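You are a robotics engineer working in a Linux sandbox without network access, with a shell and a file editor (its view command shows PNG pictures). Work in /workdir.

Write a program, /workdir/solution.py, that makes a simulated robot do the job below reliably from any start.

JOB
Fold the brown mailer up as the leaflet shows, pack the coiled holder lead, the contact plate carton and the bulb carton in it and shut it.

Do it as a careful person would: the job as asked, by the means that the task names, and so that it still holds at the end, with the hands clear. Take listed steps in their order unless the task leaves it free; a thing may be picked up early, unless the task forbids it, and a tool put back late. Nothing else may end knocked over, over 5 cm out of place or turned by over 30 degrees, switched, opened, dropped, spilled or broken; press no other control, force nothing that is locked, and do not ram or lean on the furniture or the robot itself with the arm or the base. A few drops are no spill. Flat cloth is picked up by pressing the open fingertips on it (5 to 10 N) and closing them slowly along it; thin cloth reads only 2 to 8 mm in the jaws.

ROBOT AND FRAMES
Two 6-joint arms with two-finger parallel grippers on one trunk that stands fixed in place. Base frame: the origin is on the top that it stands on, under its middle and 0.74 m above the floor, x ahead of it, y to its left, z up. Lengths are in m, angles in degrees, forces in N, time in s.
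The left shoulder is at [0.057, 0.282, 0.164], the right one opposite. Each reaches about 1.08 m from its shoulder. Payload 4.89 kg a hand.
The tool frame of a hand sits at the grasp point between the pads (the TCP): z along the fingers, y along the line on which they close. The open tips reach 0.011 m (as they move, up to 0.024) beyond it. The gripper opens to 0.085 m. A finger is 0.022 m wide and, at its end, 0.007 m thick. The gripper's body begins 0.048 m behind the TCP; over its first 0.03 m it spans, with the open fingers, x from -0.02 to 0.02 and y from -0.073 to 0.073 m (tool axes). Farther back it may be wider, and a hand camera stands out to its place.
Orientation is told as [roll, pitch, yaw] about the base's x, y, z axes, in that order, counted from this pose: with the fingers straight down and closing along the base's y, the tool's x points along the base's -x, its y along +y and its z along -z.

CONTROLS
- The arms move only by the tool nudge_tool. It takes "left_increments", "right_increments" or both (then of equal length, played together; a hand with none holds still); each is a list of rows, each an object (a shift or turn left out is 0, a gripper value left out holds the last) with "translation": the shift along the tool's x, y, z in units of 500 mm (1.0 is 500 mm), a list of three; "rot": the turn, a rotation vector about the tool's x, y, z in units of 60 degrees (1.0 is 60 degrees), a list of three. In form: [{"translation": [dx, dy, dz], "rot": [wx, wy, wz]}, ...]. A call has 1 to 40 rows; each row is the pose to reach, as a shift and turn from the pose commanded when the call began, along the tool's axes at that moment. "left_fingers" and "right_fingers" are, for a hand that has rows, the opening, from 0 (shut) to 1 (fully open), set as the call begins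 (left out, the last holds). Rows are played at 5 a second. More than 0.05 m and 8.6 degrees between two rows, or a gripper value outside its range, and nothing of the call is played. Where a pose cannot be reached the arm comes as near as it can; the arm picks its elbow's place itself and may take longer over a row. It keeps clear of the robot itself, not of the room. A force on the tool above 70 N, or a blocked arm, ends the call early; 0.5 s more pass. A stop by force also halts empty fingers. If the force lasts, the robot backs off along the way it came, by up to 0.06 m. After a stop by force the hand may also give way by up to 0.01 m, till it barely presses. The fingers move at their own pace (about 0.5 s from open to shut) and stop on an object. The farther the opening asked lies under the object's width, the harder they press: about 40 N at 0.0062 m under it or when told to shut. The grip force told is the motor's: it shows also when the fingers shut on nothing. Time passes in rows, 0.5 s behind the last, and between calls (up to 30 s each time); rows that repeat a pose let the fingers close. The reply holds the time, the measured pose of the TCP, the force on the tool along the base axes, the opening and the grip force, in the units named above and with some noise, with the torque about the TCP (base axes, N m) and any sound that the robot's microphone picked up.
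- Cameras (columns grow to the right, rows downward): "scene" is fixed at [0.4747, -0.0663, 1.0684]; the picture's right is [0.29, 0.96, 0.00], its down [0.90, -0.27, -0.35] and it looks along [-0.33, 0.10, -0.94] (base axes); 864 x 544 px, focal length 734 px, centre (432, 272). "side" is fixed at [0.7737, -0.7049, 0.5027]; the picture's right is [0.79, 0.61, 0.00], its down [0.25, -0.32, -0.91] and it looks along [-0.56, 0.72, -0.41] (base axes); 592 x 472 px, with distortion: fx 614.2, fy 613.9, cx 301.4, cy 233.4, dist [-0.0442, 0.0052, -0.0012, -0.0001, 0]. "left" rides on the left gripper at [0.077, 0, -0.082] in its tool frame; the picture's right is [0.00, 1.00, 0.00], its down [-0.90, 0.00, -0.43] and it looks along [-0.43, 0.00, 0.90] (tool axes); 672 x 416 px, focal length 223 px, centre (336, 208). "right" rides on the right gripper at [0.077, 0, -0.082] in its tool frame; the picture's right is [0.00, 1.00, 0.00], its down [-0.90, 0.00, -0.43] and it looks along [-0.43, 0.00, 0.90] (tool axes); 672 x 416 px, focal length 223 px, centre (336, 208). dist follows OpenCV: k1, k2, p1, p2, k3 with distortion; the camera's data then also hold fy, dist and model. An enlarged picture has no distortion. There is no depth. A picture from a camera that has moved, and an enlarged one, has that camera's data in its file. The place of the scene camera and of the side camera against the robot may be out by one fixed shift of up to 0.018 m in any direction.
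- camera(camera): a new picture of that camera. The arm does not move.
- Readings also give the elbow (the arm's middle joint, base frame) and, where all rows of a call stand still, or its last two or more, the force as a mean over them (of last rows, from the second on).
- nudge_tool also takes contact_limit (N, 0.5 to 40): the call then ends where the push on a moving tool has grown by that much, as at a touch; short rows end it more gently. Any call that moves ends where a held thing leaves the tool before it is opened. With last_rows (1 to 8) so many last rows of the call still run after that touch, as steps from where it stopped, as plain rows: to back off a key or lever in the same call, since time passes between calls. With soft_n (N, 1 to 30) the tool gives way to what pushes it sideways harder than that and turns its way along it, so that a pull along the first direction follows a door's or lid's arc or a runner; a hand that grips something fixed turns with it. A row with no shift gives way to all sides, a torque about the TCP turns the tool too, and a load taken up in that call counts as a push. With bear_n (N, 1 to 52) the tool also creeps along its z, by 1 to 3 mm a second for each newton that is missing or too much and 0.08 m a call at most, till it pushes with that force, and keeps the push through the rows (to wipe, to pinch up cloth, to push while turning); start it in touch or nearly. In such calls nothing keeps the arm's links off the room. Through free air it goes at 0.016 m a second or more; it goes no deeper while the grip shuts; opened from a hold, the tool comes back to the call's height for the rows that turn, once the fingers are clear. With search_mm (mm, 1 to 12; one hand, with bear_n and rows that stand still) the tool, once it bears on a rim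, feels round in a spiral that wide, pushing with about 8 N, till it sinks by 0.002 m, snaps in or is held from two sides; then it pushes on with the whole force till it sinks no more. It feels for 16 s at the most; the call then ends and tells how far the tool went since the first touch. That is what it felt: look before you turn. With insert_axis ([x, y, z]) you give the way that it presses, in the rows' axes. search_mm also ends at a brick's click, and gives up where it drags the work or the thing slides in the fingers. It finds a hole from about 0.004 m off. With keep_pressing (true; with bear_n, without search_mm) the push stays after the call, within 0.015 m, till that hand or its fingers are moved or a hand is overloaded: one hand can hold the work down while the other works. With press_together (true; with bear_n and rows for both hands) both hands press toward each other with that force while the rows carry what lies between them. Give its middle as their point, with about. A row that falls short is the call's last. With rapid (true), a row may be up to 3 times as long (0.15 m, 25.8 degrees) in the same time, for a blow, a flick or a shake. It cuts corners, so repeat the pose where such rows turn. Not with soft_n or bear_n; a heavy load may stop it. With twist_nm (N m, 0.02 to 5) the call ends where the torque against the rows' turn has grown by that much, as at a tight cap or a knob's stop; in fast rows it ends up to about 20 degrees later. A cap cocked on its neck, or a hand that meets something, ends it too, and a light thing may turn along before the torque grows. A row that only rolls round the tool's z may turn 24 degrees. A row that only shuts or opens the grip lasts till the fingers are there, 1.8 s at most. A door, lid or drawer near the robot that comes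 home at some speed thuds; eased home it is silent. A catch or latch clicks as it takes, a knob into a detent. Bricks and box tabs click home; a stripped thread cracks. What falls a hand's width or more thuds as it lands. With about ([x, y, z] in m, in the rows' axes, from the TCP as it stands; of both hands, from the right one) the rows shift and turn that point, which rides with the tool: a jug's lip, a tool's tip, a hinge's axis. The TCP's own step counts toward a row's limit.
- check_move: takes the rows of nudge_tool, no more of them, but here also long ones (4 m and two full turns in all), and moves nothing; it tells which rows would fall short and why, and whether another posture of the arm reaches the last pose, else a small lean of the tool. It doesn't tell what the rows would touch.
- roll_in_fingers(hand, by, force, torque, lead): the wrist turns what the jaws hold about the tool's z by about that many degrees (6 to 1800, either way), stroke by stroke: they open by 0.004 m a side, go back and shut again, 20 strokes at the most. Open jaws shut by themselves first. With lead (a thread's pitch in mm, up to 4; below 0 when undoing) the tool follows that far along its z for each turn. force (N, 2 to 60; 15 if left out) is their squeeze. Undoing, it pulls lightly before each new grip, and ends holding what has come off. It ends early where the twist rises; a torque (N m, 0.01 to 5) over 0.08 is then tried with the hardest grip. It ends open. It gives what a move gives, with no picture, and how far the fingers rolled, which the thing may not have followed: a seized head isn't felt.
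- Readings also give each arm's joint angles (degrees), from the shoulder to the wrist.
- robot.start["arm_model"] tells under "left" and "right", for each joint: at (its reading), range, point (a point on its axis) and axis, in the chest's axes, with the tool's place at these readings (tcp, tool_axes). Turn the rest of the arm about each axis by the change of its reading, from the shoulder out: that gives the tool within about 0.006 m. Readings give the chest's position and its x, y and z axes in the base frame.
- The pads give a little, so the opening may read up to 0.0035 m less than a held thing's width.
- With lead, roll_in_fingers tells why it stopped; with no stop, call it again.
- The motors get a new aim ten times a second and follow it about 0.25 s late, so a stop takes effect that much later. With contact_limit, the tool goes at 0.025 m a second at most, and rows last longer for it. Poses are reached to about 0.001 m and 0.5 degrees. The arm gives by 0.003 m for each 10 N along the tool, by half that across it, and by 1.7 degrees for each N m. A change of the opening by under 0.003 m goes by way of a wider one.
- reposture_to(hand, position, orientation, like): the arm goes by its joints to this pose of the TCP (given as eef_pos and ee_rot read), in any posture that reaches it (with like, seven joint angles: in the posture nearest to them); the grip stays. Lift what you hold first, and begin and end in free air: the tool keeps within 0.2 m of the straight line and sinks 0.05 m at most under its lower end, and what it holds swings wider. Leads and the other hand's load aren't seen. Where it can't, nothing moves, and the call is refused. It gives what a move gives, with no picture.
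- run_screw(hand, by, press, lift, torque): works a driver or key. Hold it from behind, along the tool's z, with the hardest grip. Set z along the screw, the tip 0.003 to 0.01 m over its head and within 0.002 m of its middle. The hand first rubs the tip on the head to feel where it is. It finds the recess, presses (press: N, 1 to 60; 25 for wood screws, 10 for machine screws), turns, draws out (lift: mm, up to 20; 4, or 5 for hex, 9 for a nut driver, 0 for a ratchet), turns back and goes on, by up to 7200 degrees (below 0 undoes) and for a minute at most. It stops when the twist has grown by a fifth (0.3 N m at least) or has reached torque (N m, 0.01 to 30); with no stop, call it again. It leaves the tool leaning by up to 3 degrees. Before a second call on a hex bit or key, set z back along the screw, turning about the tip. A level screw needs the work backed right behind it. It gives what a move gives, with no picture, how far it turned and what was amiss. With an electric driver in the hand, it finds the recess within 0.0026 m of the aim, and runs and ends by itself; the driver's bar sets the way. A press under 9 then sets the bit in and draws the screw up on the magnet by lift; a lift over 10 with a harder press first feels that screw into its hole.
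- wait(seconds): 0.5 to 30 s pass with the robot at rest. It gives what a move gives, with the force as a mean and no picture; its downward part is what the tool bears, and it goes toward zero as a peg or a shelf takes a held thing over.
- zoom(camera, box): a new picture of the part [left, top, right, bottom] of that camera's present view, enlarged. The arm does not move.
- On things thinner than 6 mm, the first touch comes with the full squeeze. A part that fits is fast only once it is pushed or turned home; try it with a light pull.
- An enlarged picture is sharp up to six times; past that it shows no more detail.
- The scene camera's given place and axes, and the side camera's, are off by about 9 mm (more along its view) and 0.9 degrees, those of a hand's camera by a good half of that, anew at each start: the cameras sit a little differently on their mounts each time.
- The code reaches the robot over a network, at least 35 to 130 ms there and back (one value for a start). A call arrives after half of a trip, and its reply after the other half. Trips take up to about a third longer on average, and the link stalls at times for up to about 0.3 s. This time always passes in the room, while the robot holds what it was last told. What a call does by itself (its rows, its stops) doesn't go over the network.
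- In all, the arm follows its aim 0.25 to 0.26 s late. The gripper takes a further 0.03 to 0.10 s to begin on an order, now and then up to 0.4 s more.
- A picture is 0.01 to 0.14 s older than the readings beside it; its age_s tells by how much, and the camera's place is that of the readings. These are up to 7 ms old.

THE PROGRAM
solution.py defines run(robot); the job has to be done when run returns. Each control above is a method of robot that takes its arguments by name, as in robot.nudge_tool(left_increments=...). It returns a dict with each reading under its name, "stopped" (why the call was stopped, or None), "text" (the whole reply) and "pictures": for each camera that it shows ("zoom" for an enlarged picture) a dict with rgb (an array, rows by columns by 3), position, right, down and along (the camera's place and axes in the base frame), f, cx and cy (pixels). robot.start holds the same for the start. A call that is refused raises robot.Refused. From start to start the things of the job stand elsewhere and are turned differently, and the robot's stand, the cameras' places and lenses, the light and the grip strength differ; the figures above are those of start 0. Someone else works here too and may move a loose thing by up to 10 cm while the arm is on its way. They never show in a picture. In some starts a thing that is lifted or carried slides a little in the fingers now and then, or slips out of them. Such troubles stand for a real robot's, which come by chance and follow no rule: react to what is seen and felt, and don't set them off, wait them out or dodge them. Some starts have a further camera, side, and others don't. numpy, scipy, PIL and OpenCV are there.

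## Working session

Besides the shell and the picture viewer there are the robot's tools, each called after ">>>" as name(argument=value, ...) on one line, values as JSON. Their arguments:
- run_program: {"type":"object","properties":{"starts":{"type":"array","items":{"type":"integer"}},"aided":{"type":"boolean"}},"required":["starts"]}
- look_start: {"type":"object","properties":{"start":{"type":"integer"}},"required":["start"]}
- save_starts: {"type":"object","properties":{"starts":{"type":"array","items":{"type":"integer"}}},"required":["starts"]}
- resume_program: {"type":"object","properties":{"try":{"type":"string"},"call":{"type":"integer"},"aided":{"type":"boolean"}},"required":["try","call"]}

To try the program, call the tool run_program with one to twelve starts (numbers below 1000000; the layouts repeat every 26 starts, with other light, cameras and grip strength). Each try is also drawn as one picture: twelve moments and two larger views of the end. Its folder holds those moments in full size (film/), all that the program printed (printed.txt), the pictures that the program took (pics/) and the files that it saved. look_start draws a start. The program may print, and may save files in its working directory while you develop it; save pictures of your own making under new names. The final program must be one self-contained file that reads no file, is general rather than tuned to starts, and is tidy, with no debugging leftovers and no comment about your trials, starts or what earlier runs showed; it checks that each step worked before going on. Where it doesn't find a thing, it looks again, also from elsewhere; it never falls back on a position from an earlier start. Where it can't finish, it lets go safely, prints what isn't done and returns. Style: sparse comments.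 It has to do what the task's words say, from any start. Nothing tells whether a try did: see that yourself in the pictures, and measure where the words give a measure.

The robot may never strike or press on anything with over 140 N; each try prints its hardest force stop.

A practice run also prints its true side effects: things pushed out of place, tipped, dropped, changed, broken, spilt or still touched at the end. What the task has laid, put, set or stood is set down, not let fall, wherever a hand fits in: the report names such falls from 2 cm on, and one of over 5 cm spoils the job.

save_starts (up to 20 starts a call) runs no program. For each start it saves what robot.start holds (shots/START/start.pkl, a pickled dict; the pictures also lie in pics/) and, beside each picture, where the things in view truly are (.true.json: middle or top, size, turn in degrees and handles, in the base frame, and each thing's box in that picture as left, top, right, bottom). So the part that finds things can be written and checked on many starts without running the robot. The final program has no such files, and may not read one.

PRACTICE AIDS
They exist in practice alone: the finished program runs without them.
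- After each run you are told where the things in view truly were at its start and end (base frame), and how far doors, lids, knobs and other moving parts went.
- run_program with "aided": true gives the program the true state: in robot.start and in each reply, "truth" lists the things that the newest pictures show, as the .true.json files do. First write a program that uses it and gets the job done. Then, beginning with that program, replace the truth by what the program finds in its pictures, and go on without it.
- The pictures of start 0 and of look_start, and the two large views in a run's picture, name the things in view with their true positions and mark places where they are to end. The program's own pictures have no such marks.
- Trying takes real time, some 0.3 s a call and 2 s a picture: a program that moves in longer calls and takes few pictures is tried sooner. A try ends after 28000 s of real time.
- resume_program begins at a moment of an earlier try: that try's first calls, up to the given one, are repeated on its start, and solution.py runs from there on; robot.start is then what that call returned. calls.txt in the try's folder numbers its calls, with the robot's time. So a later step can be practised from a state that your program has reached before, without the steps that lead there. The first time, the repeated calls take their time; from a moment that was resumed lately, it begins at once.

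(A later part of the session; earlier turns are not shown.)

```bash
cd /workdir; cat dev/p/20_model.py dev/p/30_vision.py dev/p/35_scene.py
```

```text
# The mailer's own axes: X toward the front wall, Y along it, Z up, from the middle of its bottom.
CARD, WALL_X, WALL_Y, WALL_TOP = 3, 51.3, 82.9, 56.5


def blank():
    """Each panel of the flat mailer: its parent, a point on its crease, the crease's axis, its outline."""
    def both(*half):
        return list(half) + [(x, -y) for x, y in half[::-1]]

    corner = [(-234.5 - 22 * sin(a), 45.7 + 22 * cos(a)) for a in range(0, 91, 18)]
    panels = {'bottom': (None, (0, 0), EY, both((WALL_X, WALL_Y), (-WALL_X, WALL_Y))),
              'front': ('bottom', (WALL_X, 0), -EY, both((106, 80), (WALL_X, 80))),
              'back': ('bottom', (-WALL_X, 0), EY, both((-WALL_X, 80), (-106.4, 80))),
              'lid': ('back', (-106.4, 0), EY, both((-106.4, 72.3), (-207, 72.3))),
              'tuck': ('lid', (-207, 0), EY, both((-207, 67.7), *corner))}
    ear = [(54.5, 80), (104, 80), (103, 102), (88, 127), (58, 127), (54.5, 123.5)]
    wing = [(-109.5, 72.3), (-111.5, 81), (-117.5, 93), (-127, 104), (-139, 112.5), (-153, 118.5), (-184.5, 118.5),
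            (-201, 72.3)]
    for s in (1, -1):
        for name, parent, outline in (
                ('front ear', 'front', ear), ('back ear', 'back', [(-x, y) for x, y in ear]), ('wing', 'lid', wing),
                ('outer', 'bottom', [(52.8, WALL_Y), (52.8, 138.1), (-52.8, 138.1), (-52.8, WALL_Y)]),
                ('top', ('outer', s), [(48.8, 138.1), (48.5, 145.3), (-48.5, 145.3), (-48.8, 138.1)]),
                ('inner', ('top', s), [(48.5, 145.3), (45.7, 197.7), (-45.7, 197.7), (-48.5, 145.3)])):
            panels[name, s] = (parent, (0, s * outline[0][1]), s * EX, [(x, s * y) for x, y in outline])
    return panels


PANELS = blank()


def fold(angles):
    """Each panel's rotation and shift for these crease angles."""
    folds = {None: (np.eye(3), np.zeros(3))}
    for name, (parent, at, axis, _) in PANELS.items():
        (R, t), S, p = folds[parent], spin(axis * angles.get(name, 0)), vec(*at, CARD / 2)
        folds[name] = R @ S, t + R @ (p - S @ p)
    return [np.array(part) for part in zip(*(folds[name] for name in PANELS))]


def folded(angles, panel, points):
    R, t = fold(angles)
    return np.einsum('nij,nj->ni', R[panel], points) + t[panel]


def samples():
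    """Points over the panels' faces, and points along their edges with the edges' directions."""
    faces, edges = [], []
    for i, (*_, outline) in enumerate(PANELS.values()):
        grid = itertools.product(range(-250, 110, 14), range(-196, 197, 14))
        faces += [(i, x, y, CARD / 2) for x, y in grid if cv2.pointPolygonTest(np.float32(outline), (x, y), False) > 0]
        for a, b in zip(outline, outline[1:] + outline[:1]):
            a, b = vec(*a, 0), vec(*b, 0)
            n = max(1, round(norm(b - a) / 5))
            edges += [(i, *(a + (b - a) * (k + 0.5) / n), *unit(b - a)) for k in range(n)]
    faces, edges = np.array(faces), np.array(edges)
    return (faces[:, 0].astype(int), faces[:, 1:]), (edges[:, 0].astype(int), edges[:, 1:4], edges[:, 4:])


FACES, EDGES = samples()


BLACK, BLUE, YELLOW = 1, 2, 3


class View:
    """A picture of a hand's camera. Its colours are measured against the table's."""

    def __init__(self, rig, picture, hand):
        self.rig, self.hand = rig, hand
        self.place = vec(*picture['position']) * 1000
        self.axes = np.column_stack([picture[k] for k in ('right', 'down', 'along')])
        self.f, self.centre = picture['f'], vec(picture['cx'], picture['cy']) - 0.5
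        red, green, blue = np.log(cv2.GaussianBlur(picture['rgb'].astype(np.float32), (0, 0), 0.6) + 3).transpose(2, 0, 1)
        warm, lemon = red - blue, 2 * green - red - blue
        light = np.exp(np.maximum(np.maximum(red, green), blue))
        x, y, _ = self.ground(np.dstack(np.indices(warm.shape)[::-1])).transpose(2, 0, 1)
        self.ahead = np.where((x > -120) & (np.abs(y) < 540), x, np.inf)
        plain = self.over_table() & (x > 0) & (light > 75) & (np.abs(lemon) < 0.25)
        if hand.cast is None:
            if plain.sum() < 1000:
                raise Trouble('the table is not in view')
            grey = plain & (warm < np.percentile(warm[plain], 10) + 0.15)
            hand.cast = np.median(warm[grey]), np.median(lemon[grey])
        self.warm, self.lemon = warm - hand.cast[0], lemon - hand.cast[1]
        self.excess = np.exp(red) - np.exp(blue + hand.cast[0])
        grey = plain & (np.abs(self.warm) < 0.15)
        usual = np.median(light[grey]) if grey.any() else 135
        self.light, self.white = light / usual, light > min(1.45 * usual, 235)
        self.shade = (np.abs(self.warm) < 0.19) & (self.light > 0.3)
        self.table = self.shade & (self.light > 0.42)
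        self.card = (self.warm > 0.27) & (self.warm < 0.95) & (self.lemon < 0.25) & (self.light > 0.22)

    def over_table(self):
        return self.ahead < self.rig.edge - 3

    def colours(self):
        around = cv2.morphologyEx(self.light, cv2.MORPH_CLOSE, np.ones((13, 13)))
        yellow = (self.warm > 0.27) & (self.lemon > np.interp(self.light, [1.2, 1.5], [0.3, 0.14])) & (self.light > 0.25)
        blue = (self.warm < -0.25) & (self.light > 0.15)
        black = ((self.light < 0.3) & (self.warm < 0.45)) | (self.light < np.minimum(0.62 * around, 0.5))
        return np.select([yellow, blue, black], [YELLOW, BLUE, BLACK])

    def camera(self):
        return self.place + self.axes @ self.hand.mount[:3], self.axes @ spin(self.hand.mount[3:])

    def project(self, points):
        place, R = self.camera()
        q = (points - place) @ R
        return q[..., :2] / np.maximum(q[..., 2:], 5) * self.f + self.centre

    def ground(self, pixels, height=0):
        place, R = self.camera()
        ray = (pixels - self.centre) / self.f @ R.T[:2] + R[:, 2]
        return place + ray * (height - place[2]) / np.minimum(ray[..., 2:], -0.01)


def pick(image, pixels, order=0):
    return map_coordinates(image.astype(np.float32), np.moveaxis(pixels[..., ::-1], -1, 0), order=order)


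def table_edge(views):
    """How far ahead the table ends."""
    xs, found = np.arange(200.0, 520), []
    grid = np.dstack(np.broadcast_arrays(xs, np.arange(-420.0, 300, 6)[:, None], 0))
    for view in views:
        pixels = view.project(grid)
        for table, floor in zip(pick(view.table, pixels), pick(view.card, pixels)):
            last = np.flatnonzero(np.convolve(table, np.ones(12))[:len(xs)] == 12)
            if len(last) and floor[last[-1] + 4:last[-1] + 14].sum() == 10:
                found.append(xs[last[-1]] + 0.5)
    found = np.array(found)
    agree = max((found[np.abs(found - x) < 4] for x in found), key=len, default=[])
    if len(agree) < 25:
        raise Trouble('the edge of the table is not seen')
    return float(np.median(agree))


def best_cover(views, angles, around, reach, turn, n):
    """Of a grid of frames, the one that lays the mailer over most card and least table."""
    points = folded(angles, *FACES)
    shifts = np.array([(x, y, 0) for x in np.linspace(-reach, reach, n) for y in np.linspace(-reach, reach, n)])
    maps = [(view.card & view.over_table()) * 1.0 - view.table for view in views]
    best = []
    for yaw in around.yaw + np.linspace(-turn, turn, max(n, turn // 3 + 1)):
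        placed = Frame(*around.c[:2], yaw).point(points) + shifts[:, None]
        score = sum(pick(m, view.project(placed)).sum(1) for m, view in zip(maps, views))
        best.append((score.max(), *(around.c + shifts[score.argmax()])[:2], yaw))
    return Frame(*max(best)[1:])


def seek(views, angles, around, turn):
    return best_cover(views, angles, best_cover(views, angles, around, 120, turn, 21), 14, 5, 7)


def covered(view, frame, angles):
    mask = np.zeros(view.warm.shape, np.uint8)
    for (*_, outline), R, t in zip(PANELS.values(), *fold(angles)):
        corners = np.array([(x, y, z) for x, y in outline for z in (0, CARD)]) @ R.T + t
        cv2.fillConvexPoly(mask, cv2.convexHull(np.int32(np.round(view.project(frame.point(corners)) * 8))), 1, shift=3)
    return mask


def sticks_out(views, frame, angles, other):
    """Whether card is seen where the mailer with these angles has none, but one with the other angles would."""
    points, votes = frame.point(folded(other, *FACES)), 0
    for view in views:
        beside = view.over_table() & (cv2.dilate(covered(view, frame, angles), np.ones((9, 9))) == 0)
        votes += pick(beside * (view.card * 1.0 - view.table), view.project(points)).sum()
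    return votes > 2


def silhouette(view, frame, angles):
    """The points of the mailer's edges that outline it in a view: panels, points, pixels and outward normals."""
    mask = covered(view, frame, angles)
    panel, points, along = (np.concatenate([a, a]) for a in EDGES)
    under, upper, ahead = (view.project(frame.point(folded(angles, panel, points + d))) for d in (0, CARD * UP, along))
    normal = (ahead - under)[:, ::-1] * [1, -1] * np.repeat([1, -1], len(panel) // 2)[:, None]
    normal /= np.linalg.norm(normal, axis=1, keepdims=True) + 1e-9
    top = np.sum((upper - under) * normal, axis=1, keepdims=True) > 0
    pixels = np.where(top, upper, under)
    inside, rim, outside = (pick(mask, pixels + d * normal) for d in (-4, 1.8, 5))
    keep = (inside == 1) & (rim == 0) & (outside == 0) & (pick(view.over_table(), pixels + 5 * normal) == 1)
    return panel[keep], (points + top * CARD * UP)[keep], pixels[keep], normal[keep]


def card_edges(view, pixels, normal, reach):
    """Along each normal, how far off the nearest step from card to table lies (nan: none)."""
    t = np.arange(-reach - 4, reach + 4.1, 0.5)
    line = pixels[:, None] + t[:, None] * normal[:, None]
    brown, card, table = pick(view.excess, line, 1), pick(view.card, line), pick(view.shade, line)
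    rows, n = np.arange(len(pixels)), len(t) - 16
    inner, outer = (sum(brown[:, k + d:k + d + n] for d in range(4)) / 4 for k in (0, 13))
    half = (inner + outer) / 2
    here, beyond = brown[:, 8:8 + n], brown[:, 9:9 + n]
    step = (here >= half) & (beyond < half) & (card[:, 2:2 + n] * table[:, 14:14 + n] == 1) & (inner > 1.5 * outer)
    k = np.argmin(np.where(step, np.abs(t[8:8 + n]), np.inf), axis=1)
    part = (here - half)[rows, k] / np.maximum((here - beyond)[rows, k], 1e-6)
    return np.where(step[rows, k], t[8 + k] + 0.5 * part, np.nan)


def fit_mailer(views, frame, angles, hands=()):
    """Fits the mailer's outline to the views; with it the creases that can give and the mounts of these hands' cameras.

    Gives the frame, the angles, the share of the outline that agrees and the frame's uncertainty.
    """
    loose = [name for name in angles if name[0] not in ('outer', 'top', 'inner')]
    start = np.concatenate([frame.values(), [angles[name] for name in loose], np.zeros(6 * len(hands))])

    def unpack(x):
        for hand, mount in zip(hands, x[3 + len(loose):].reshape(-1, 6)):
            hand.mount = mount.copy()
        return Frame(*x[:3]), {**angles, **dict(zip(loose, x[3:]))}

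    def misses(x, seen):
        frame, angles = unpack(x)
        return np.concatenate([np.sum((view.project(frame.point(folded(angles, panel, points))) - target) * weight, axis=1)
                               for view, panel, points, target, weight in seen])

    def cost(x, seen, spread, soft):
        return np.concatenate([(x - start) / spread, soft * np.arcsinh(misses(x, seen) / soft)])

    x = start
    for reach, give in ((12, 0.1), (8, 0.5), (5, 3), (3, 3), (2, 3)):
        seen, clear = [], 0
        for view in views:
            frame, bent = unpack(x)
            panel, points, pixels, normal = silhouette(view, frame, bent)
            off = card_edges(view, pixels, normal, reach)
            ok = ~np.isnan(off)
            near = np.maximum(1, 200 / np.linalg.norm(frame.point(folded(bent, panel, points)) - view.place, axis=1))
            seen.append((view, panel[ok], points[ok], (pixels + off[:, None] * normal)[ok], (normal / near[:, None])[ok]))
            known = view.card | view.table
            clear += np.sum(pick(known, pixels - 4 * normal) * pick(known, pixels + 4 * normal))
        spread = np.concatenate([[15, 15, 8], [give] * len(loose), [4, 4, 4, 0.6, 0.6, 0.6] * len(hands)])
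        fit = least_squares(cost, x, args=(seen, spread, reach / 5), x_scale=spread, max_nfev=15)
        x = fit.x
    agree = np.sum(np.abs(misses(x, seen)) < 1.3) / max(clear, 40)
    doubt = np.sqrt(np.diag(np.linalg.pinv(fit.jac.T @ fit.jac))[:3])
    return *unpack(x), agree, doubt


class Item:
    """A thing to be packed: its size, its colour and, once seen, its frame."""

    def __init__(self, name, size, colour):
        self.name, self.size, self.colour, self.frame = name, vec(*size), colour, None
        self.round = size[0] == size[1]
        rim = [level(a)[:2] for a in range(0, 360, 15)] if self.round else [(1, 1), (1, -1), (-1, -1), (-1, 1)]
        self.corners = np.array([(x / 2, y / 2, z) for x, y in rim for z in (0, 1)]) * self.size

    def sightings(self, view):
        """The frames that fit a patch of its colour, white print and glare included, with their misfit in mm."""
        gap = 1 + 2 * max(3, round(4 * view.f / (view.place[2] - self.size[2])))
        mask = np.uint8(view.colours == self.colour)
        if not self.round:
            mask |= cv2.dilate(mask, np.ones((4 * gap, 4 * gap))) & view.white & (view.lemon < 0.3)
        mask = cv2.morphologyEx(mask, cv2.MORPH_CLOSE, np.ones((gap, gap)))
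        ways = np.array([level(a)[:2] for a in range(0, 360, 10)]).T
        found = []
        for contour in cv2.findContours(mask, cv2.RETR_EXTERNAL, cv2.CHAIN_APPROX_SIMPLE)[0]:
            hull = cv2.convexHull(contour)[:, 0]
            middle = view.ground((hull.min(0) + hull.max(0)) / 2, self.size[2] / 2)
            scale = (middle - view.camera()[0]) @ view.camera()[1][:, 2] / view.f
            area = cv2.contourArea(hull) * scale ** 2 / (self.size[0] * self.size[1])
            if not (0.45 < area < 4 and -110 < middle[0] < view.rig.edge + 10 and abs(middle[1]) < 530
                    and norm(middle) > 60 and all(norm(middle - hand.arm.base) > 85 for hand in view.rig.hands)):
                continue
            within = cv2.fillConvexPoly(np.zeros_like(mask), hull, 1) == 1
            if np.bincount(view.colours[within], minlength=4)[1:].argmax() + 1 != self.colour:
                continue
            extent = (hull @ ways).max(0) + 0.4

            def misfit(x, extent=extent, scale=scale):
                return ((view.project(Frame(*x).point(self.corners)) @ ways).max(0) - extent) * scale

            fit = min((least_squares(misfit, [*middle[:2], yaw], loss='soft_l1', max_nfev=25)
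                       for yaw in ([0] if self.round else [0, 45, 90, 135])), key=lambda f: f.cost)
            found.append((float(np.sqrt(np.mean(fit.fun ** 2))), Frame(*fit.x)))
        return [f for f in found if f[0] < 6]

    def spot(self, views):
        """Takes the best sighting of the place that most views agree on; tells whether there was one."""
        found = [f for view in views for f in self.sightings(view)]
        if not found:
            return False
        best = min(found, key=lambda f: f[0] - 5 * sum(norm(f[1].c - g[1].c) < 12 for g in found))[1]
        before = self.frame.yaw if self.frame else 0
        self.frame = Frame(*best.c[:2], 0 if self.round else before + (best.yaw - before + 90) % 180 - 90)
        return True

    def distance(self, point):
        """How far a point lies beside its outline."""
        local = np.abs(self.frame.local(point)[..., :2])
        if self.round:
            return np.linalg.norm(local, axis=-1) - self.size[0] / 2
        return np.linalg.norm(np.maximum(local - self.size[:2] / 2, 0), axis=-1)


def items():
    return (Item('coiled holder lead', (47, 47, 17), BLACK),
            Item('contact plate carton', (56, 32, 20), BLUE),
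            Item('bulb carton', (60, 28, 28), YELLOW))


def eye(at, toward, tilt=0):
    """The pose that puts a hand's camera at a place; untilted, it looks straight down."""
    R = axes(lean(level(toward), 25.5 + tilt), -level(toward))
    return vec(*at) - R @ EYE, R


class Scene:
    """What is known of the mailer and the things to be packed, and the looking that keeps it true."""

    def __init__(self, robot):
        self.rig = Rig(robot)
        self.left, self.right = self.hands = self.rig.hands
        self.box, self.angles, self.holder, self.load = None, {}, None, None
        self.views, self.measured, self.packed = [], {}, {}
        self.coil, self.plates, self.bulb = self.items = items()

    def hand(self, side):
        return self.left if side > 0 else self.right

    def pose(self, tip, z, x, opening=0):
        return self.box.tool(vec(*tip), z, x, opening)

    def standing(self):
        return self.box if self.angles.get('back', 0) > 20 else None

    def fly(self, hand, pose, grip=None):
        """Takes a hand to a pose; over the top of the lid, if that stands near its way."""
        over = self.standing() and min(self.box.local(p[0])[0] for p in (hand.aim, pose)) < 45
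        hand.glide(*[shifted(p, (255 - p[0][2]) * UP) for p in (hand.aim, pose) if over and p[0][2] < 255], pose, grip=grip)

    def rest(self, hand):
        hand.rise(85)
        hand.glide(eye((360, hand.side * 270, 270), hand.side * 22, 20), grip=85)

    def back_off(self, hand):
        if hand.tip()[2] < 200:
            hand.grip(min(85, hand.opening() + 14))
            hand.move(backed(hand.pose(), 60))

    def look_round(self, hand):
        self.rest(hand)
        views = [hand.look()]
        for y, toward, tilt in ((40, 0, 15), (30, 60, 8), (0, -75, 0)):
            self.fly(hand, eye((230 + 5 * tilt, hand.side * y, 365 if self.standing() else 290), hand.side * toward, tilt))
            views.append(hand.look())
        self.rest(hand)
        return views

    def survey(self):
        """Finds the table's edge, the flat mailer and the things, and with them how the cameras sit."""
        self.rest(self.right)
        views = self.look_round(self.left) + self.look_round(self.right)
        self.rig.edge = table_edge(views)
        box = best_cover(views[1::4], {}, Frame(220, 0, 0), 220, 180, 25)
        box, _, agree, _ = fit_mailer(views, best_cover(views, {}, box, 18, 6, 7), {}, self.hands)
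        if agree < 0.75:
            raise Trouble('the flat mailer is not made out')
        self.box, self.rig.edge = box, table_edge(views)
        for item in self.items:
            if not item.spot(views):
                self.find(item, self.right)

    def find(self, item, hand):
        if not (item.spot([hand.look()]) or any(item.spot(self.look_round(h)) for h in (hand, self.hand(-hand.side)))):
            raise Trouble(f'the {item.name} is not found')

    def fit(self, views):
        for turn in (0, 12, 45):
            box = seek(views, self.angles, self.box, turn) if turn else self.box
            box, measured, agree, doubt = fit_mailer(views, box, self.angles)
            if agree > 0.6 and doubt.max() < 0.85:
                self.box, self.measured, self.views = box, measured, views
                return True
        return False

    def track(self, idle):
        """Looks at the mailer again, if need be from elsewhere with the idle hand; tells whether it is where it was."""
        before, views = self.box, [hand.look() for hand in self.hands if hand.eye_height() > 120]
        if not self.fit(views):
            idle.glide(eye((self.rig.edge + 40, idle.side * 130, 400), idle.side * 30, 5))
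            views.append(idle.look())
            self.rest(idle)
            if not self.fit(views):
                raise Trouble('the mailer is not seen as it should be')
        return norm(self.box.c - before.c) < 5 and abs(self.box.yaw - before.yaw) < 3

    def gauge(self, name):
        """How far a wall is bent already, by an earlier attempt."""
        if name in self.angles:
            views = [hand.look() for hand in self.hands]
            shapes = [{**self.angles, name: angle} for angle in range(0, 91, 15)]
            fits = [fit_mailer(views, seek(views, angles, self.box, 45), angles) for angles in shapes]
            self.box, measured, _, _ = max(fits, key=lambda fit: fit[2])
            self.angles[name] = max(0, measured[name])
        return self.angles.setdefault(name, 0)

    def approach(self, hand, place, grip):
        """Brings a hand to a pose at the mailer while the other one watches whether the mailer stays put."""
        for _ in range(4):
            self.fly(hand, place(), grip)
            if self.track(self.hand(-hand.side)):
                return
        raise Trouble('the mailer does not lie still')

    def confirm(self, idle, bent):
        """Takes creases to be bent to these angles, once the cameras show their flaps gone from where they were."""
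        before, self.angles = self.angles, {**self.angles, **bent}
        try:
            self.track(idle)
            for name, part in itertools.product(bent, (0, 0.5)):
                angle = np.interp(part, [0, 1], [before.get(name, 0), bent[name]])
                if sticks_out(self.views, self.box, self.measured, {**self.measured, name: angle}):
                    raise Trouble('a flap has sprung back')
        except Trouble:
            self.angles = before
            raise
```

```bash
cd /workdir; cat dev/p/40_fold.py; cat dev/p/t_log.py
```

```text
def on_wall(end, angle, r, y, inward=0):
    """A point r from the crease of the front (end 1) or back (end -1) wall, with the wall at this angle."""
    out = WALL_X + r * cos(angle) - inward * sin(angle)
    return vec(end * out, y, CARD / 2 + r * sin(angle) + inward * cos(angle))


class Folder(Scene):
    """The folding of the tray. Card springs back, so each crease is bent well past its place and held there."""

    def pinch(self, hand):
        if not 1.5 < hand.grip(0) < 6:
            raise Trouble('the card is not between the fingers')

    def check_hold(self, hand):
        if hand.opening() < 1.5:
            raise Trouble('the mailer slipped out of the fingers')

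    def slide(self, hand, *goals):
        """Draws the mailer over the table by the wall that a hand holds."""
        start, held = self.box, hand.aim
        way = [f for a, b in zip((start,) + goals, goals) for f in a.toward(b)]
        hand.move(*[start.carry(held, f) for f in way])
        self.box = goals[-1]
        self.check_hold(hand)

    def station(self, yaw):
        """Where the mailer is worked on: turned so that the flaps of one side overhang the table's edge."""
        return Frame(self.rig.edge - 80, float(np.interp(yaw, [-62, 0, 62, 95], [-15, 0, 10, 0])), yaw)

    def stationed(self, yaw):
        return abs(self.box.yaw - yaw) < 5 and norm(self.box.c - self.station(yaw).c) < 6

    def way_to_station(self):
        first = self.station(95)
        return Frame(*first.c[:2], self.box.yaw), first

    def prise_front(self, hand, y):
        """Lifts the flat front wall by the friction of a fingertip pressed against its edge."""
        def at(angle, overlap):
            return self.pose(on_wall(1, angle, 54.7 - overlap, y, -CARD / 2) + 6.5 * EX + 1.2 * DOWN, DOWN, EY)

        def push(angle):
            return hand.force() @ self.box.R @ upward(angle)

        overlap, wanted = -5.0, 17
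        hand.move(shifted(at(0, -9), 6 * UP))
        hand.move(*[shifted(at(0, -9), up * UP) for up in (4, 3, 2.3, 1.7, 1.1, 0.5, 0)], *[at(0, overlap)] * 3)
        while push(0) < 0.85 * wanted:
            overlap += min(3, (wanted - push(0)) / 2.5)
            if overlap > 15:
                raise Trouble('the edge of the front wall is not felt')
            hand.move(*[at(0, overlap)] * 3)
        stages = (0, 4, 10, 18, 28, 40, 57)
        for a, b in zip(stages, stages[1:]):
            hand.move(at((a + b) / 2, overlap), *[at(b, overlap)] * 3)
            if b < 20 and push(b) < 2:
                raise Trouble('the front wall slipped off the finger')
            overlap += np.clip((wanted - push(b)) / 3, -1, 1)
        hand.move(at(50, 0), at(38, -4), shifted(at(30, -14), 15 * UP))

    def pin(self, hand):
        """Presses the bottom down, leaning away from the front wall as far as the robot's body allows."""
        def at(tilt, heading, up):
            return self.pose((-12, 15, CARD + 11 * sin(tilt) + up), lean(level(heading), tilt), level(heading), 46)

        self.track(self.hand(-hand.side))
        for stance in itertools.product((16, 8, 0), (205, 180, 230)):
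            if hand.can(at(*stance, 55), at(*stance, -10)):
                self.approach(hand, functools.partial(at, *stance, 55), 46)
                hand.move(at(*stance, 5))
                hand.press(at(*stance, 0), 42)
                if not self.track(self.hand(-hand.side)):
                    raise Trouble('the mailer has moved')
                return
        raise Trouble('the bottom of the mailer is out of reach')

    def scoop_front(self, hand, y, bent):
        """One hand pins the bottom while the other lifts the front wall and slides a finger under it."""
        def at(angle, r, inward=0):
            return self.pose(on_wall(1, angle, r, y, inward), lean(EX, 35), EY, 28)

        self.pin(self.right)
        hand.glide(self.pose((125, y, 70), DOWN, EY), grip=0)
        if bent < 18:
            self.prise_front(hand, y)
        bent = max(bent, 27)
        hand.move(backed(at(bent, 55), 20), grip=28)
        hand.move(backed(at(bent, 55), -10), at(max(bent, 42), 45, 6), at(55, 44, 12), at(55, 24, 12))
        hand.move(at(55, 24, 6), at(55, 24), grip=0)
        self.pinch(hand)
        self.right.rise(85)
        self.right.glide(tool(vec(250, -270, 130), DOWN, -EX))

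    def raise_front(self):
        """Raises the front wall and draws the mailer to the table's edge by it."""
        hand, y, bent = self.left, 35, self.gauge('front')

        def at(angle):
            return self.pose(on_wall(1, angle, 24, y), lean(EX, 90 - angle), EY)

        if bent < 55:
            self.scoop_front(hand, y, bent)
        else:
            self.approach(hand, lambda: backed(at(bent), 70), 44)
            hand.move(at(bent))
            self.pinch(hand)
        hand.move(*[at(a) for a in steps(max(bent, 55), 90, 7)])
        self.slide(hand, *self.way_to_station())
        self.rest(self.right)
        hand.move(*[at(a) for a in steps(90, 144, 7)])
        self.rig.wait(30)
        self.check_hold(hand)
        hand.move(*[at(a) for a in steps(144, 88, 7)])
        hand.grip(30)
        self.rest(hand)
        self.confirm(self.right, {'front': 87})

    def raise_back(self):
        """Rolls the back wall up by its ear, which overhangs the table's edge."""
        hand, bent = self.right, self.gauge('back')

        def at(angle, lift=0):
            radial = vec(-cos(angle), 0, sin(angle))
            return self.pose(on_wall(-1, angle, 33, -101) + lift * UP, EY - radial, radial)

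        self.position(95)
        self.approach(hand, lambda: shifted(backed(at(bent), 60), 100 * UP), 30)
        if not self.stationed(95):
            raise Trouble('the mailer has moved')
        hand.move(backed(at(bent), 60))
        hand.move(at(bent), at(bent))
        self.pinch(hand)
        hand.move(*[at(a, min(2, a / 10)) for a in steps(bent, 149, 7)])
        self.rig.wait(30)
        self.check_hold(hand)
        hand.move(*[at(a, 1) for a in steps(149, 90, 8)], at(90))
        hand.grip(25)
        hand.move(backed(at(90), 60))
        self.rest(hand)
        self.confirm(hand, {'back': 83, 'lid': 0, ('wing', 1): -3, ('wing', -1): -3})

    def hold(self, hand, yaw):
        """A hand takes the front wall near its own end and turns the mailer; it keeps hold."""
        def at(z):
            return self.pose((52, hand.side * 45, z), DOWN, hand.side * EY)

        if self.holder is not hand:
            self.let_go()
            self.approach(hand, lambda: at(85), 44)
            hand.move(at(27))
            hand.move(at(24), at(24), grip=0)
            self.pinch(hand)
            self.holder = hand
        if not self.stationed(yaw):
            self.slide(hand, self.station(yaw))
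            self.track(self.hand(-hand.side))

    def present(self, side):
        """The far hand turns one side of the mailer to the near hand."""
        self.hold(self.hand(-side), -62 * side)

    def let_go(self):
        hand, self.holder = self.holder, None
        if hand:
            hand.grip(30)
            self.rest(hand)

    def position(self, yaw):
        """Leaves the mailer at its station, with no hand on it."""
        if self.holder or not self.stationed(yaw):
            self.hold(self.left, yaw)
            self.let_go()
            self.track(self.left)

    def steady(self, hand):
        """A hand presses on the top of its side wall."""
        def at(z):
            return self.pose((5, hand.side * 88, z), lean(hand.side * EY, 18), hand.side * EY, 60)

        self.approach(hand, lambda: at(100), 60)
        hand.move(at(64))
        hand.press(at(57), 18)

    def release(self, hand):
        hand.move(backed(hand.aim, 70))
        self.rest(hand)

    def against(self, point, normal, z, x):
        """The pose whose foremost fingertip corner lies on a face."""
        a, b, c = axes(z, x).T @ normal
        return self.pose(point + max(11 * abs(a) + 6.5 * abs(b), 8 * abs(a) + 13 * abs(b) + 6 * c) * normal, z, x)

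    def fold_ear(self, end, side):
        """A shut finger sweeps an ear inward till it lies against its wall."""
        hand, off = self.hand(side), self.box.R @ vec(0, side * 50, 20)
        crease = on_wall(end, 90 if end > 0 else 81, 16.5, side * 80, -CARD / 2)

        def at(angle):
            along, normal = vec(-end * sin(angle), side * cos(angle), 0), vec(end * cos(angle), side * sin(angle), 0)
            z = -unit(vec(-end * np.interp(angle, [60, 150], [0.15, 0.4]), 1.1 * side, 1))
            return self.against(crease + 34 * along + 1.5 * normal, normal, z, EX)

        hand.glide(shifted(at(-25), 1.5 * off), grip=0)
        hand.move(at(-25))
        hand.move(*[at(a) for a in range(-10, 171, 15)])
        self.rig.wait(10)
        hand.move(*[at(a) for a in range(155, 60, -15)], shifted(at(65), off))

    def straighten_back(self, side):
        z = -unit(vec(-0.27, 1.1 * side, 1))
        self.hand(side).move(*[self.against(vec(x, side * y, 36), -EX, z, EX)
                               for x, y in ((0, 170), (-90, 170), (-90, 62), (-49, 62), (-49, 62), (-75, 62), (-75, 170))])

    def fold_ears(self, side):
        self.present(side)
        self.fold_ear(1, side)
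        self.fold_ear(-1, side)
        self.straighten_back(side)
        self.rest(self.hand(side))
        self.confirm(self.hand(side), {('front ear', side): 100, ('back ear', side): 100})

    def close_side(self, side):
        """Raises a side flap between the open fingers; the outer finger rolls it over, the inner one tucks it down."""
        self.present(side)
        hand, wide, clicks = self.hand(side), 42, self.rig.clicks

        def at(out, up, tilt, offset, opening=wide):
            tip = vec(6, side * (out + offset * cos(tilt)), up - offset * sin(tilt))
            return self.pose(tip, lean(side * EY, tilt), EX, opening)

        def raised(a):
            return at(WALL_Y + 92 * cos(a) + 1.5 * sin(a), 1.5 + 92 * sin(a) - 1.5 * cos(a),
                      np.interp(a, [50, 90], [90, 60]), wide / 2 + 6.5)

        def rolled(a):
            return at(79.3 + 32 * cos(a) + 1.5 * sin(a), 58 + 32 * sin(a) - 1.5 * cos(a),
                      np.interp(a, [90, 120, 150, 180], [60, 45, 30, 20]), wide / 2 + np.interp(a, [140, 180], [6.5, 3]))

        clear = shifted(raised(-14), self.box.R @ (side * 60 * EY))
        hand.glide(shifted(clear, 120 * UP), grip=wide)
        hand.move(clear, raised(-14))
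        hand.move(*[raised(a) for a in range(0, 91, 10)], *[rolled(a) for a in range(100, 181, 10)])
        hand.move(*[at(86.5, up, tilt, -wide / 2) for up, tilt in ((35, 10), (25, 5), (16, 3))])
        for opening in (30, 22, 15):
            hand.move(*[at(85.5, 16, 0, -opening / 2, opening)] * 3, grip=opening)
        self.seat_tab(side, clicks)

    def seat_tab(self, side, clicks):
        """Wide open, a finger's pad holds the inner wall over its slot while the finger's link presses the tab in."""
        hand, outward = self.hand(side), self.box.R @ (side * EY)

        def at(pad, up=17, opening=85):
            return self.pose((6, side * (pad + opening / 2), up), DOWN, EX, opening)

        for opening in (38, 62, 85):
            hand.move(*[at(72, 16, opening)] * 2, grip=opening)
        for push in (9, 12, 15):
            pad = 73
            while (missing := push + hand.force() @ outward) > 1:
                pad += min(4, missing / 1.6)
                if pad > 92:
                    raise Trouble('the inner wall is not felt')
                hand.move(*[at(pad)] * 3)
            hand.press(at(pad, 13), 35)
            hand.move(at(pad - 2, 15), at(69))
            if self.rig.clicks > clicks:
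                hand.press(at(72, 10), 35)
                hand.move(at(70), at(66), at(66, 80))
                self.angles.update({(name, side): 90 for name in ('outer', 'top', 'inner', 'front ear', 'back ear')})
                self.rest(hand)
                return
        raise Trouble('the tab of a side wall did not click into its slot')

    def fold_wing(self, side):
        """Rolls a wing of the upright lid over with one finger, and squeezes it flat against the lid."""
        self.present(side)
        hand, wide = self.hand(side), 52

        def at(out, x, tilt=0, offset=wide / 2, opening=wide):
            tip = (x - offset * cos(tilt), side * (out - offset * sin(tilt)), 99)
            return self.pose(tip, vec(sin(tilt), -side * cos(tilt), 0), UP, opening)

        def rolled(a):
            crease, r = np.interp(a, [-25, 0, 80, 135], [-70, -49, -47, -60]), np.interp(a, [0, 90], [37, 35])
            return at(72.3 + r * cos(a) + 1.5 * sin(a), crease + r * sin(a) - 1.5 * cos(a),
                      np.interp(a, [0, 90, 130], [35, 10, 0]), wide / 2 + np.interp(a, [50, 110], [6.5, 0]))

        self.approach(hand, lambda: at(170, -87, 12, wide / 2 + 6.5), wide)
        hand.move(at(125, -90, 25, wide / 2 + 6.5), rolled(-20))
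        hand.move(*[rolled(a) for a in range(0, 136, 9)], at(22, -36))
        for opening in (32, 25, 18, 12.5):
            hand.move(*[at(22, -66, 0, -opening / 2, opening)] * 3, grip=opening)
        hand.move(*[at(22, -68, 0, -14, 28)] * 2, grip=28)
        hand.move(at(150, -68, 0, -14, 28))
        self.rest(hand)
        self.confirm(hand, {('wing', side): 93})


# ---- dev only
import pickle, traceback, time, sys
np.set_printoptions(suppress=True, precision=1, linewidth=170)
SHORT = {'front wall': 'F', 'back wall': 'B', 'left front ear': 'lfe', 'right front ear': 'rfe', 'left back ear': 'lbe', 'right back ear': 'rbe',
         'left outer wall': 'lo', 'right outer wall': 'ro', 'left wall top': 'lt', 'right wall top': 'rt', 'left inner wall': 'li', 'right inner wall': 'ri',
         'left lid wing': 'lw', 'right lid wing': 'rw'}
import builtins
LOG = []


def say(*a):
    LOG.append(' '.join(map(str, a))); DEV['moves'].append('#' + LOG[-1])


DEV = dict(n=0, job=None, shots=[], truth={}, moves=[])
_call, _fit, _look, _fm = Rig.call, Scene.fit, Hand.look, fit_mailer


def _short(name):
    return name if isinstance(name, str) else name[0].replace('front ear', 'fe').replace('back ear', 'be') + '+-'[name[1] < 0]


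def call(self, control, **kw):
    r = _call(self, control, **kw)
    DEV['n'] += 1
    if 'truth' in r:
        DEV['truth'] = {t['name']: t for t in r['truth']}
    if control == 'check_move':
        t = r['text'].split('truth')[0]
        DEV['moves'].append('check ' + t[:230].replace('\n', ' '))
        return r
    if r.get('stopped') and 'as was asked' not in r['stopped']: say(f"   [{DEV['n']}] STOP", r['stopped'][:90])
    for l in r['text'].split('\n'):
        if l.startswith('heard'): say(f"   [{DEV['n']}]", l[:80])
    job = DEV['job']
    if job and job.box and control in ('nudge_tool', 'wait'):
        fr = [f.name for f in traceback.extract_stack()[:-1] if f.name not in ('move', 'glide', 'grip', 'wait', 'run', '<module>', 'settle')]
        DEV['moves'].append(f"{DEV['n']} {'/'.join(fr[-2:])} " + ' '.join(
            f"{h.name[0]} {job.box.local(h.tip())} F{h.force() @ job.box.R} o{h.opening():.1f} g{h.read('grip_force'):.0f}" for h in self.hands if f'{h.name}_increments' in kw or norm(h.force()) > 3))
        if any(f in globals().get('PROBE', ()) for f in fr[-2:]):
            T = {}
            for c in globals().get('PROBE_CAMS', ('side',)):
                T.update({t['name']: t for t in _call(self, 'camera', camera=c).get('truth', [])}); DEV['n'] += 1
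            m = T.get('brown mailer', {})
            DEV['moves'][-1] += f" | {m.get('centre', '')} " + ' '.join(f"{SHORT.get(k[13:], k[13:])}={t['now']:.0f}" for k, t in sorted(T.items()) if 'now' in t and abs(t['now']) > 1.5)
    return r


def look(self):
    pic = self.rig.call('camera', camera=self.name)['pictures'][self.name]
    job = DEV['job']
    DEV['shots'].append(dict(n=DEV['n'], hand=self.name, pic=pic, mount=self.mount.copy(), cast=self.cast, edge=self.rig.edge, truth=DEV['truth'],
                             box=job.box.values() if job.box else None, angles=dict(job.angles)))
    return View(self.rig, pic, self)


def fit_mailer(views, frame, angles, hands=()):
    out = _fm(views, frame, angles, hands)
    say(f"   [{DEV['n']}] fit {views[-1].hand.name[0]}{len(views)}", out[0].values(), 'd', out[0].values() - frame.values(), f'agree {out[2]:.2f}', out[3].round(1),
          *[f'{_short(k)}={v:.0f}' for k, v in out[1].items() if k[0] not in ('outer', 'top', 'inner')])
    T = DEV['truth']
    if T:
        m = T.get('brown mailer', {})
        say('        true', m.get('centre'), m.get('yaw', 90) - 90, *[f"{SHORT.get(k[13:], k[13:])}={t['now']:.0f}" for k, t in T.items() if 'now' in t and abs(t['now']) > 1.5])
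    return out


_spot, _split, _out = Item.spot, Hand.split, sticks_out


def split(self, poses):
    fine = _split(self, poses)
    if self.name == 'left':
        q, worst = self.joints(), (0, 0)
        for p in fine[::2] + fine[-1:]:
            r = self.arm.solve(p, q)
            if r is not None:
                q = r; P = self.arm.forward(q)[2]; worst = max(worst[0], P[2][1]), max(worst[1], P[3][1])
        if worst[0] > 488 or worst[1] > 498: say(f"   [{DEV['n']}] WALL elbow {worst[0]:.0f} fore {worst[1]:.0f}", '/'.join(f.name for f in traceback.extract_stack()[-5:-2]))
    return fine


def sticks_out(views, frame, angles, other):
    points, v = frame.point(folded(other, *FACES)), np.zeros(2)
    for view in views:
        beside = view.over_table() & (cv2.dilate(covered(view, frame, angles), np.ones((9, 9))) == 0)
        v += [pick(beside & m, view.project(points)).sum() for m in (view.card, view.table)]
    if v.sum(): say(f"   [{DEV['n']}] out", [_short(k) for k in angles if angles[k] != other.get(k, 0)], 'card/table', v)
    return _out(views, frame, angles, other)


Hand.split = split


def spot(self, views):
    ok = _spot(self, views)
    t, job = DEV['truth'].get(self.name), DEV['job']
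    say(f"   [{DEV['n']}] spot {self.name[:5]} {views[-1].hand.name[0]}{len(views)}", self.frame.values() if ok else None,
          'local' if ok and job.box and norm(self.frame.c - job.box.c) < 100 else '', job.box.local(self.frame.c)[:2] if ok and job.box and norm(self.frame.c - job.box.c) < 100 else '',
          'true' if t else '', (vec(*t['centre']) * 1000, t['yaw']) if t else '')
    return ok


Rig.call, Hand.look, Item.spot = call, look, spot


def state(job):
    return dict(box=job.box.values().tolist(), angles={k: float(v) for k, v in job.angles.items()}, edge=job.rig.edge,
                mount=[h.mount.tolist() for h in job.hands], cast=[[float(c) for c in h.cast] for h in job.hands],
                items=[i.frame.values().tolist() if i.frame else None for i in job.items], holder=job.holder and job.holder.side,
                packed=[job.packed[i].tolist() if i in job.packed else None for i in job.items])


def restore(job, s):
    job.box, job.angles, job.rig.edge = Frame(*s['box']), s['angles'], s['edge']
    job.holder = job.hand(s['holder']) if s.get('holder') else None
    job.packed = {i: np.array(p) for i, p in zip(job.items, s.get('packed', [])) if p}
    for h, m, c in zip(job.hands, s['mount'], s['cast']): h.mount, h.cast = np.array(m), c
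    for i, f in zip(job.items, s['items']): i.frame = Frame(*f) if f else None


def run(robot):
    resume = globals().get('RESUME')
    if resume:
        robot.start['arm_model'] = resume['model']; DEV['n'] = resume['n']
    job = DEV['job'] = Job(robot)
    states = {}
    if resume: restore(job, resume)
    plan = globals()['dev_plan'](job) if 'dev_plan' in globals() else job.plan()
    try:
        for k, (name, step) in enumerate(plan):
            if resume and k < resume['k'] and 'dev_plan' not in globals(): continue
            if k > globals().get('LAST', 99): break
            if job.box: states[k] = dict(state(job), n=DEV['n'], k=k, model=robot.start['arm_model'])
            say(f"== {k} {name} at call {DEV['n']}")

            def logged():
                try: step()
                except Trouble as why:
                    tb = traceback.extract_tb(sys.exc_info()[2])
                    line = f"TROUBLE {k} call {DEV['n']} " + '/'.join(f'{f.name}:{f.lineno}' for f in tb[1:][-4:])
                    say(line, why); print(line)
                    if globals().get('HALT'): raise RuntimeError(why)
                    raise
            if not job.attempt(name, logged):
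                print('GAVE UP', k); break
        else:
            print('DONE', DEV['n'])
    except Exception:
        tb = traceback.extract_tb(sys.exc_info()[2])
        print('FAIL', k, name, 'call', DEV['n'], repr(sys.exc_info()[1])[:150], '/'.join(f'{f.name}:{f.lineno}' for f in tb[1:][-5:]))
    T = {}
    for c in ('scene', 'side', 'left', 'right'):
        try: T.update({t['name']: t for t in robot.camera(camera=c).get('truth', [])})
        except Exception: pass
    say('END', *[f"{SHORT.get(k[13:], k[13:])}={t['now']:.0f}" for k, t in sorted(T.items()) if 'now' in t])
    pickle.dump(dict(states=states, shots=DEV['shots']), open('dev.pkl', 'wb'))
    open('moves.txt', 'w').write('\n'.join(DEV['moves']))
    open('log.txt', 'w').write('\n'.join(LOG))
```

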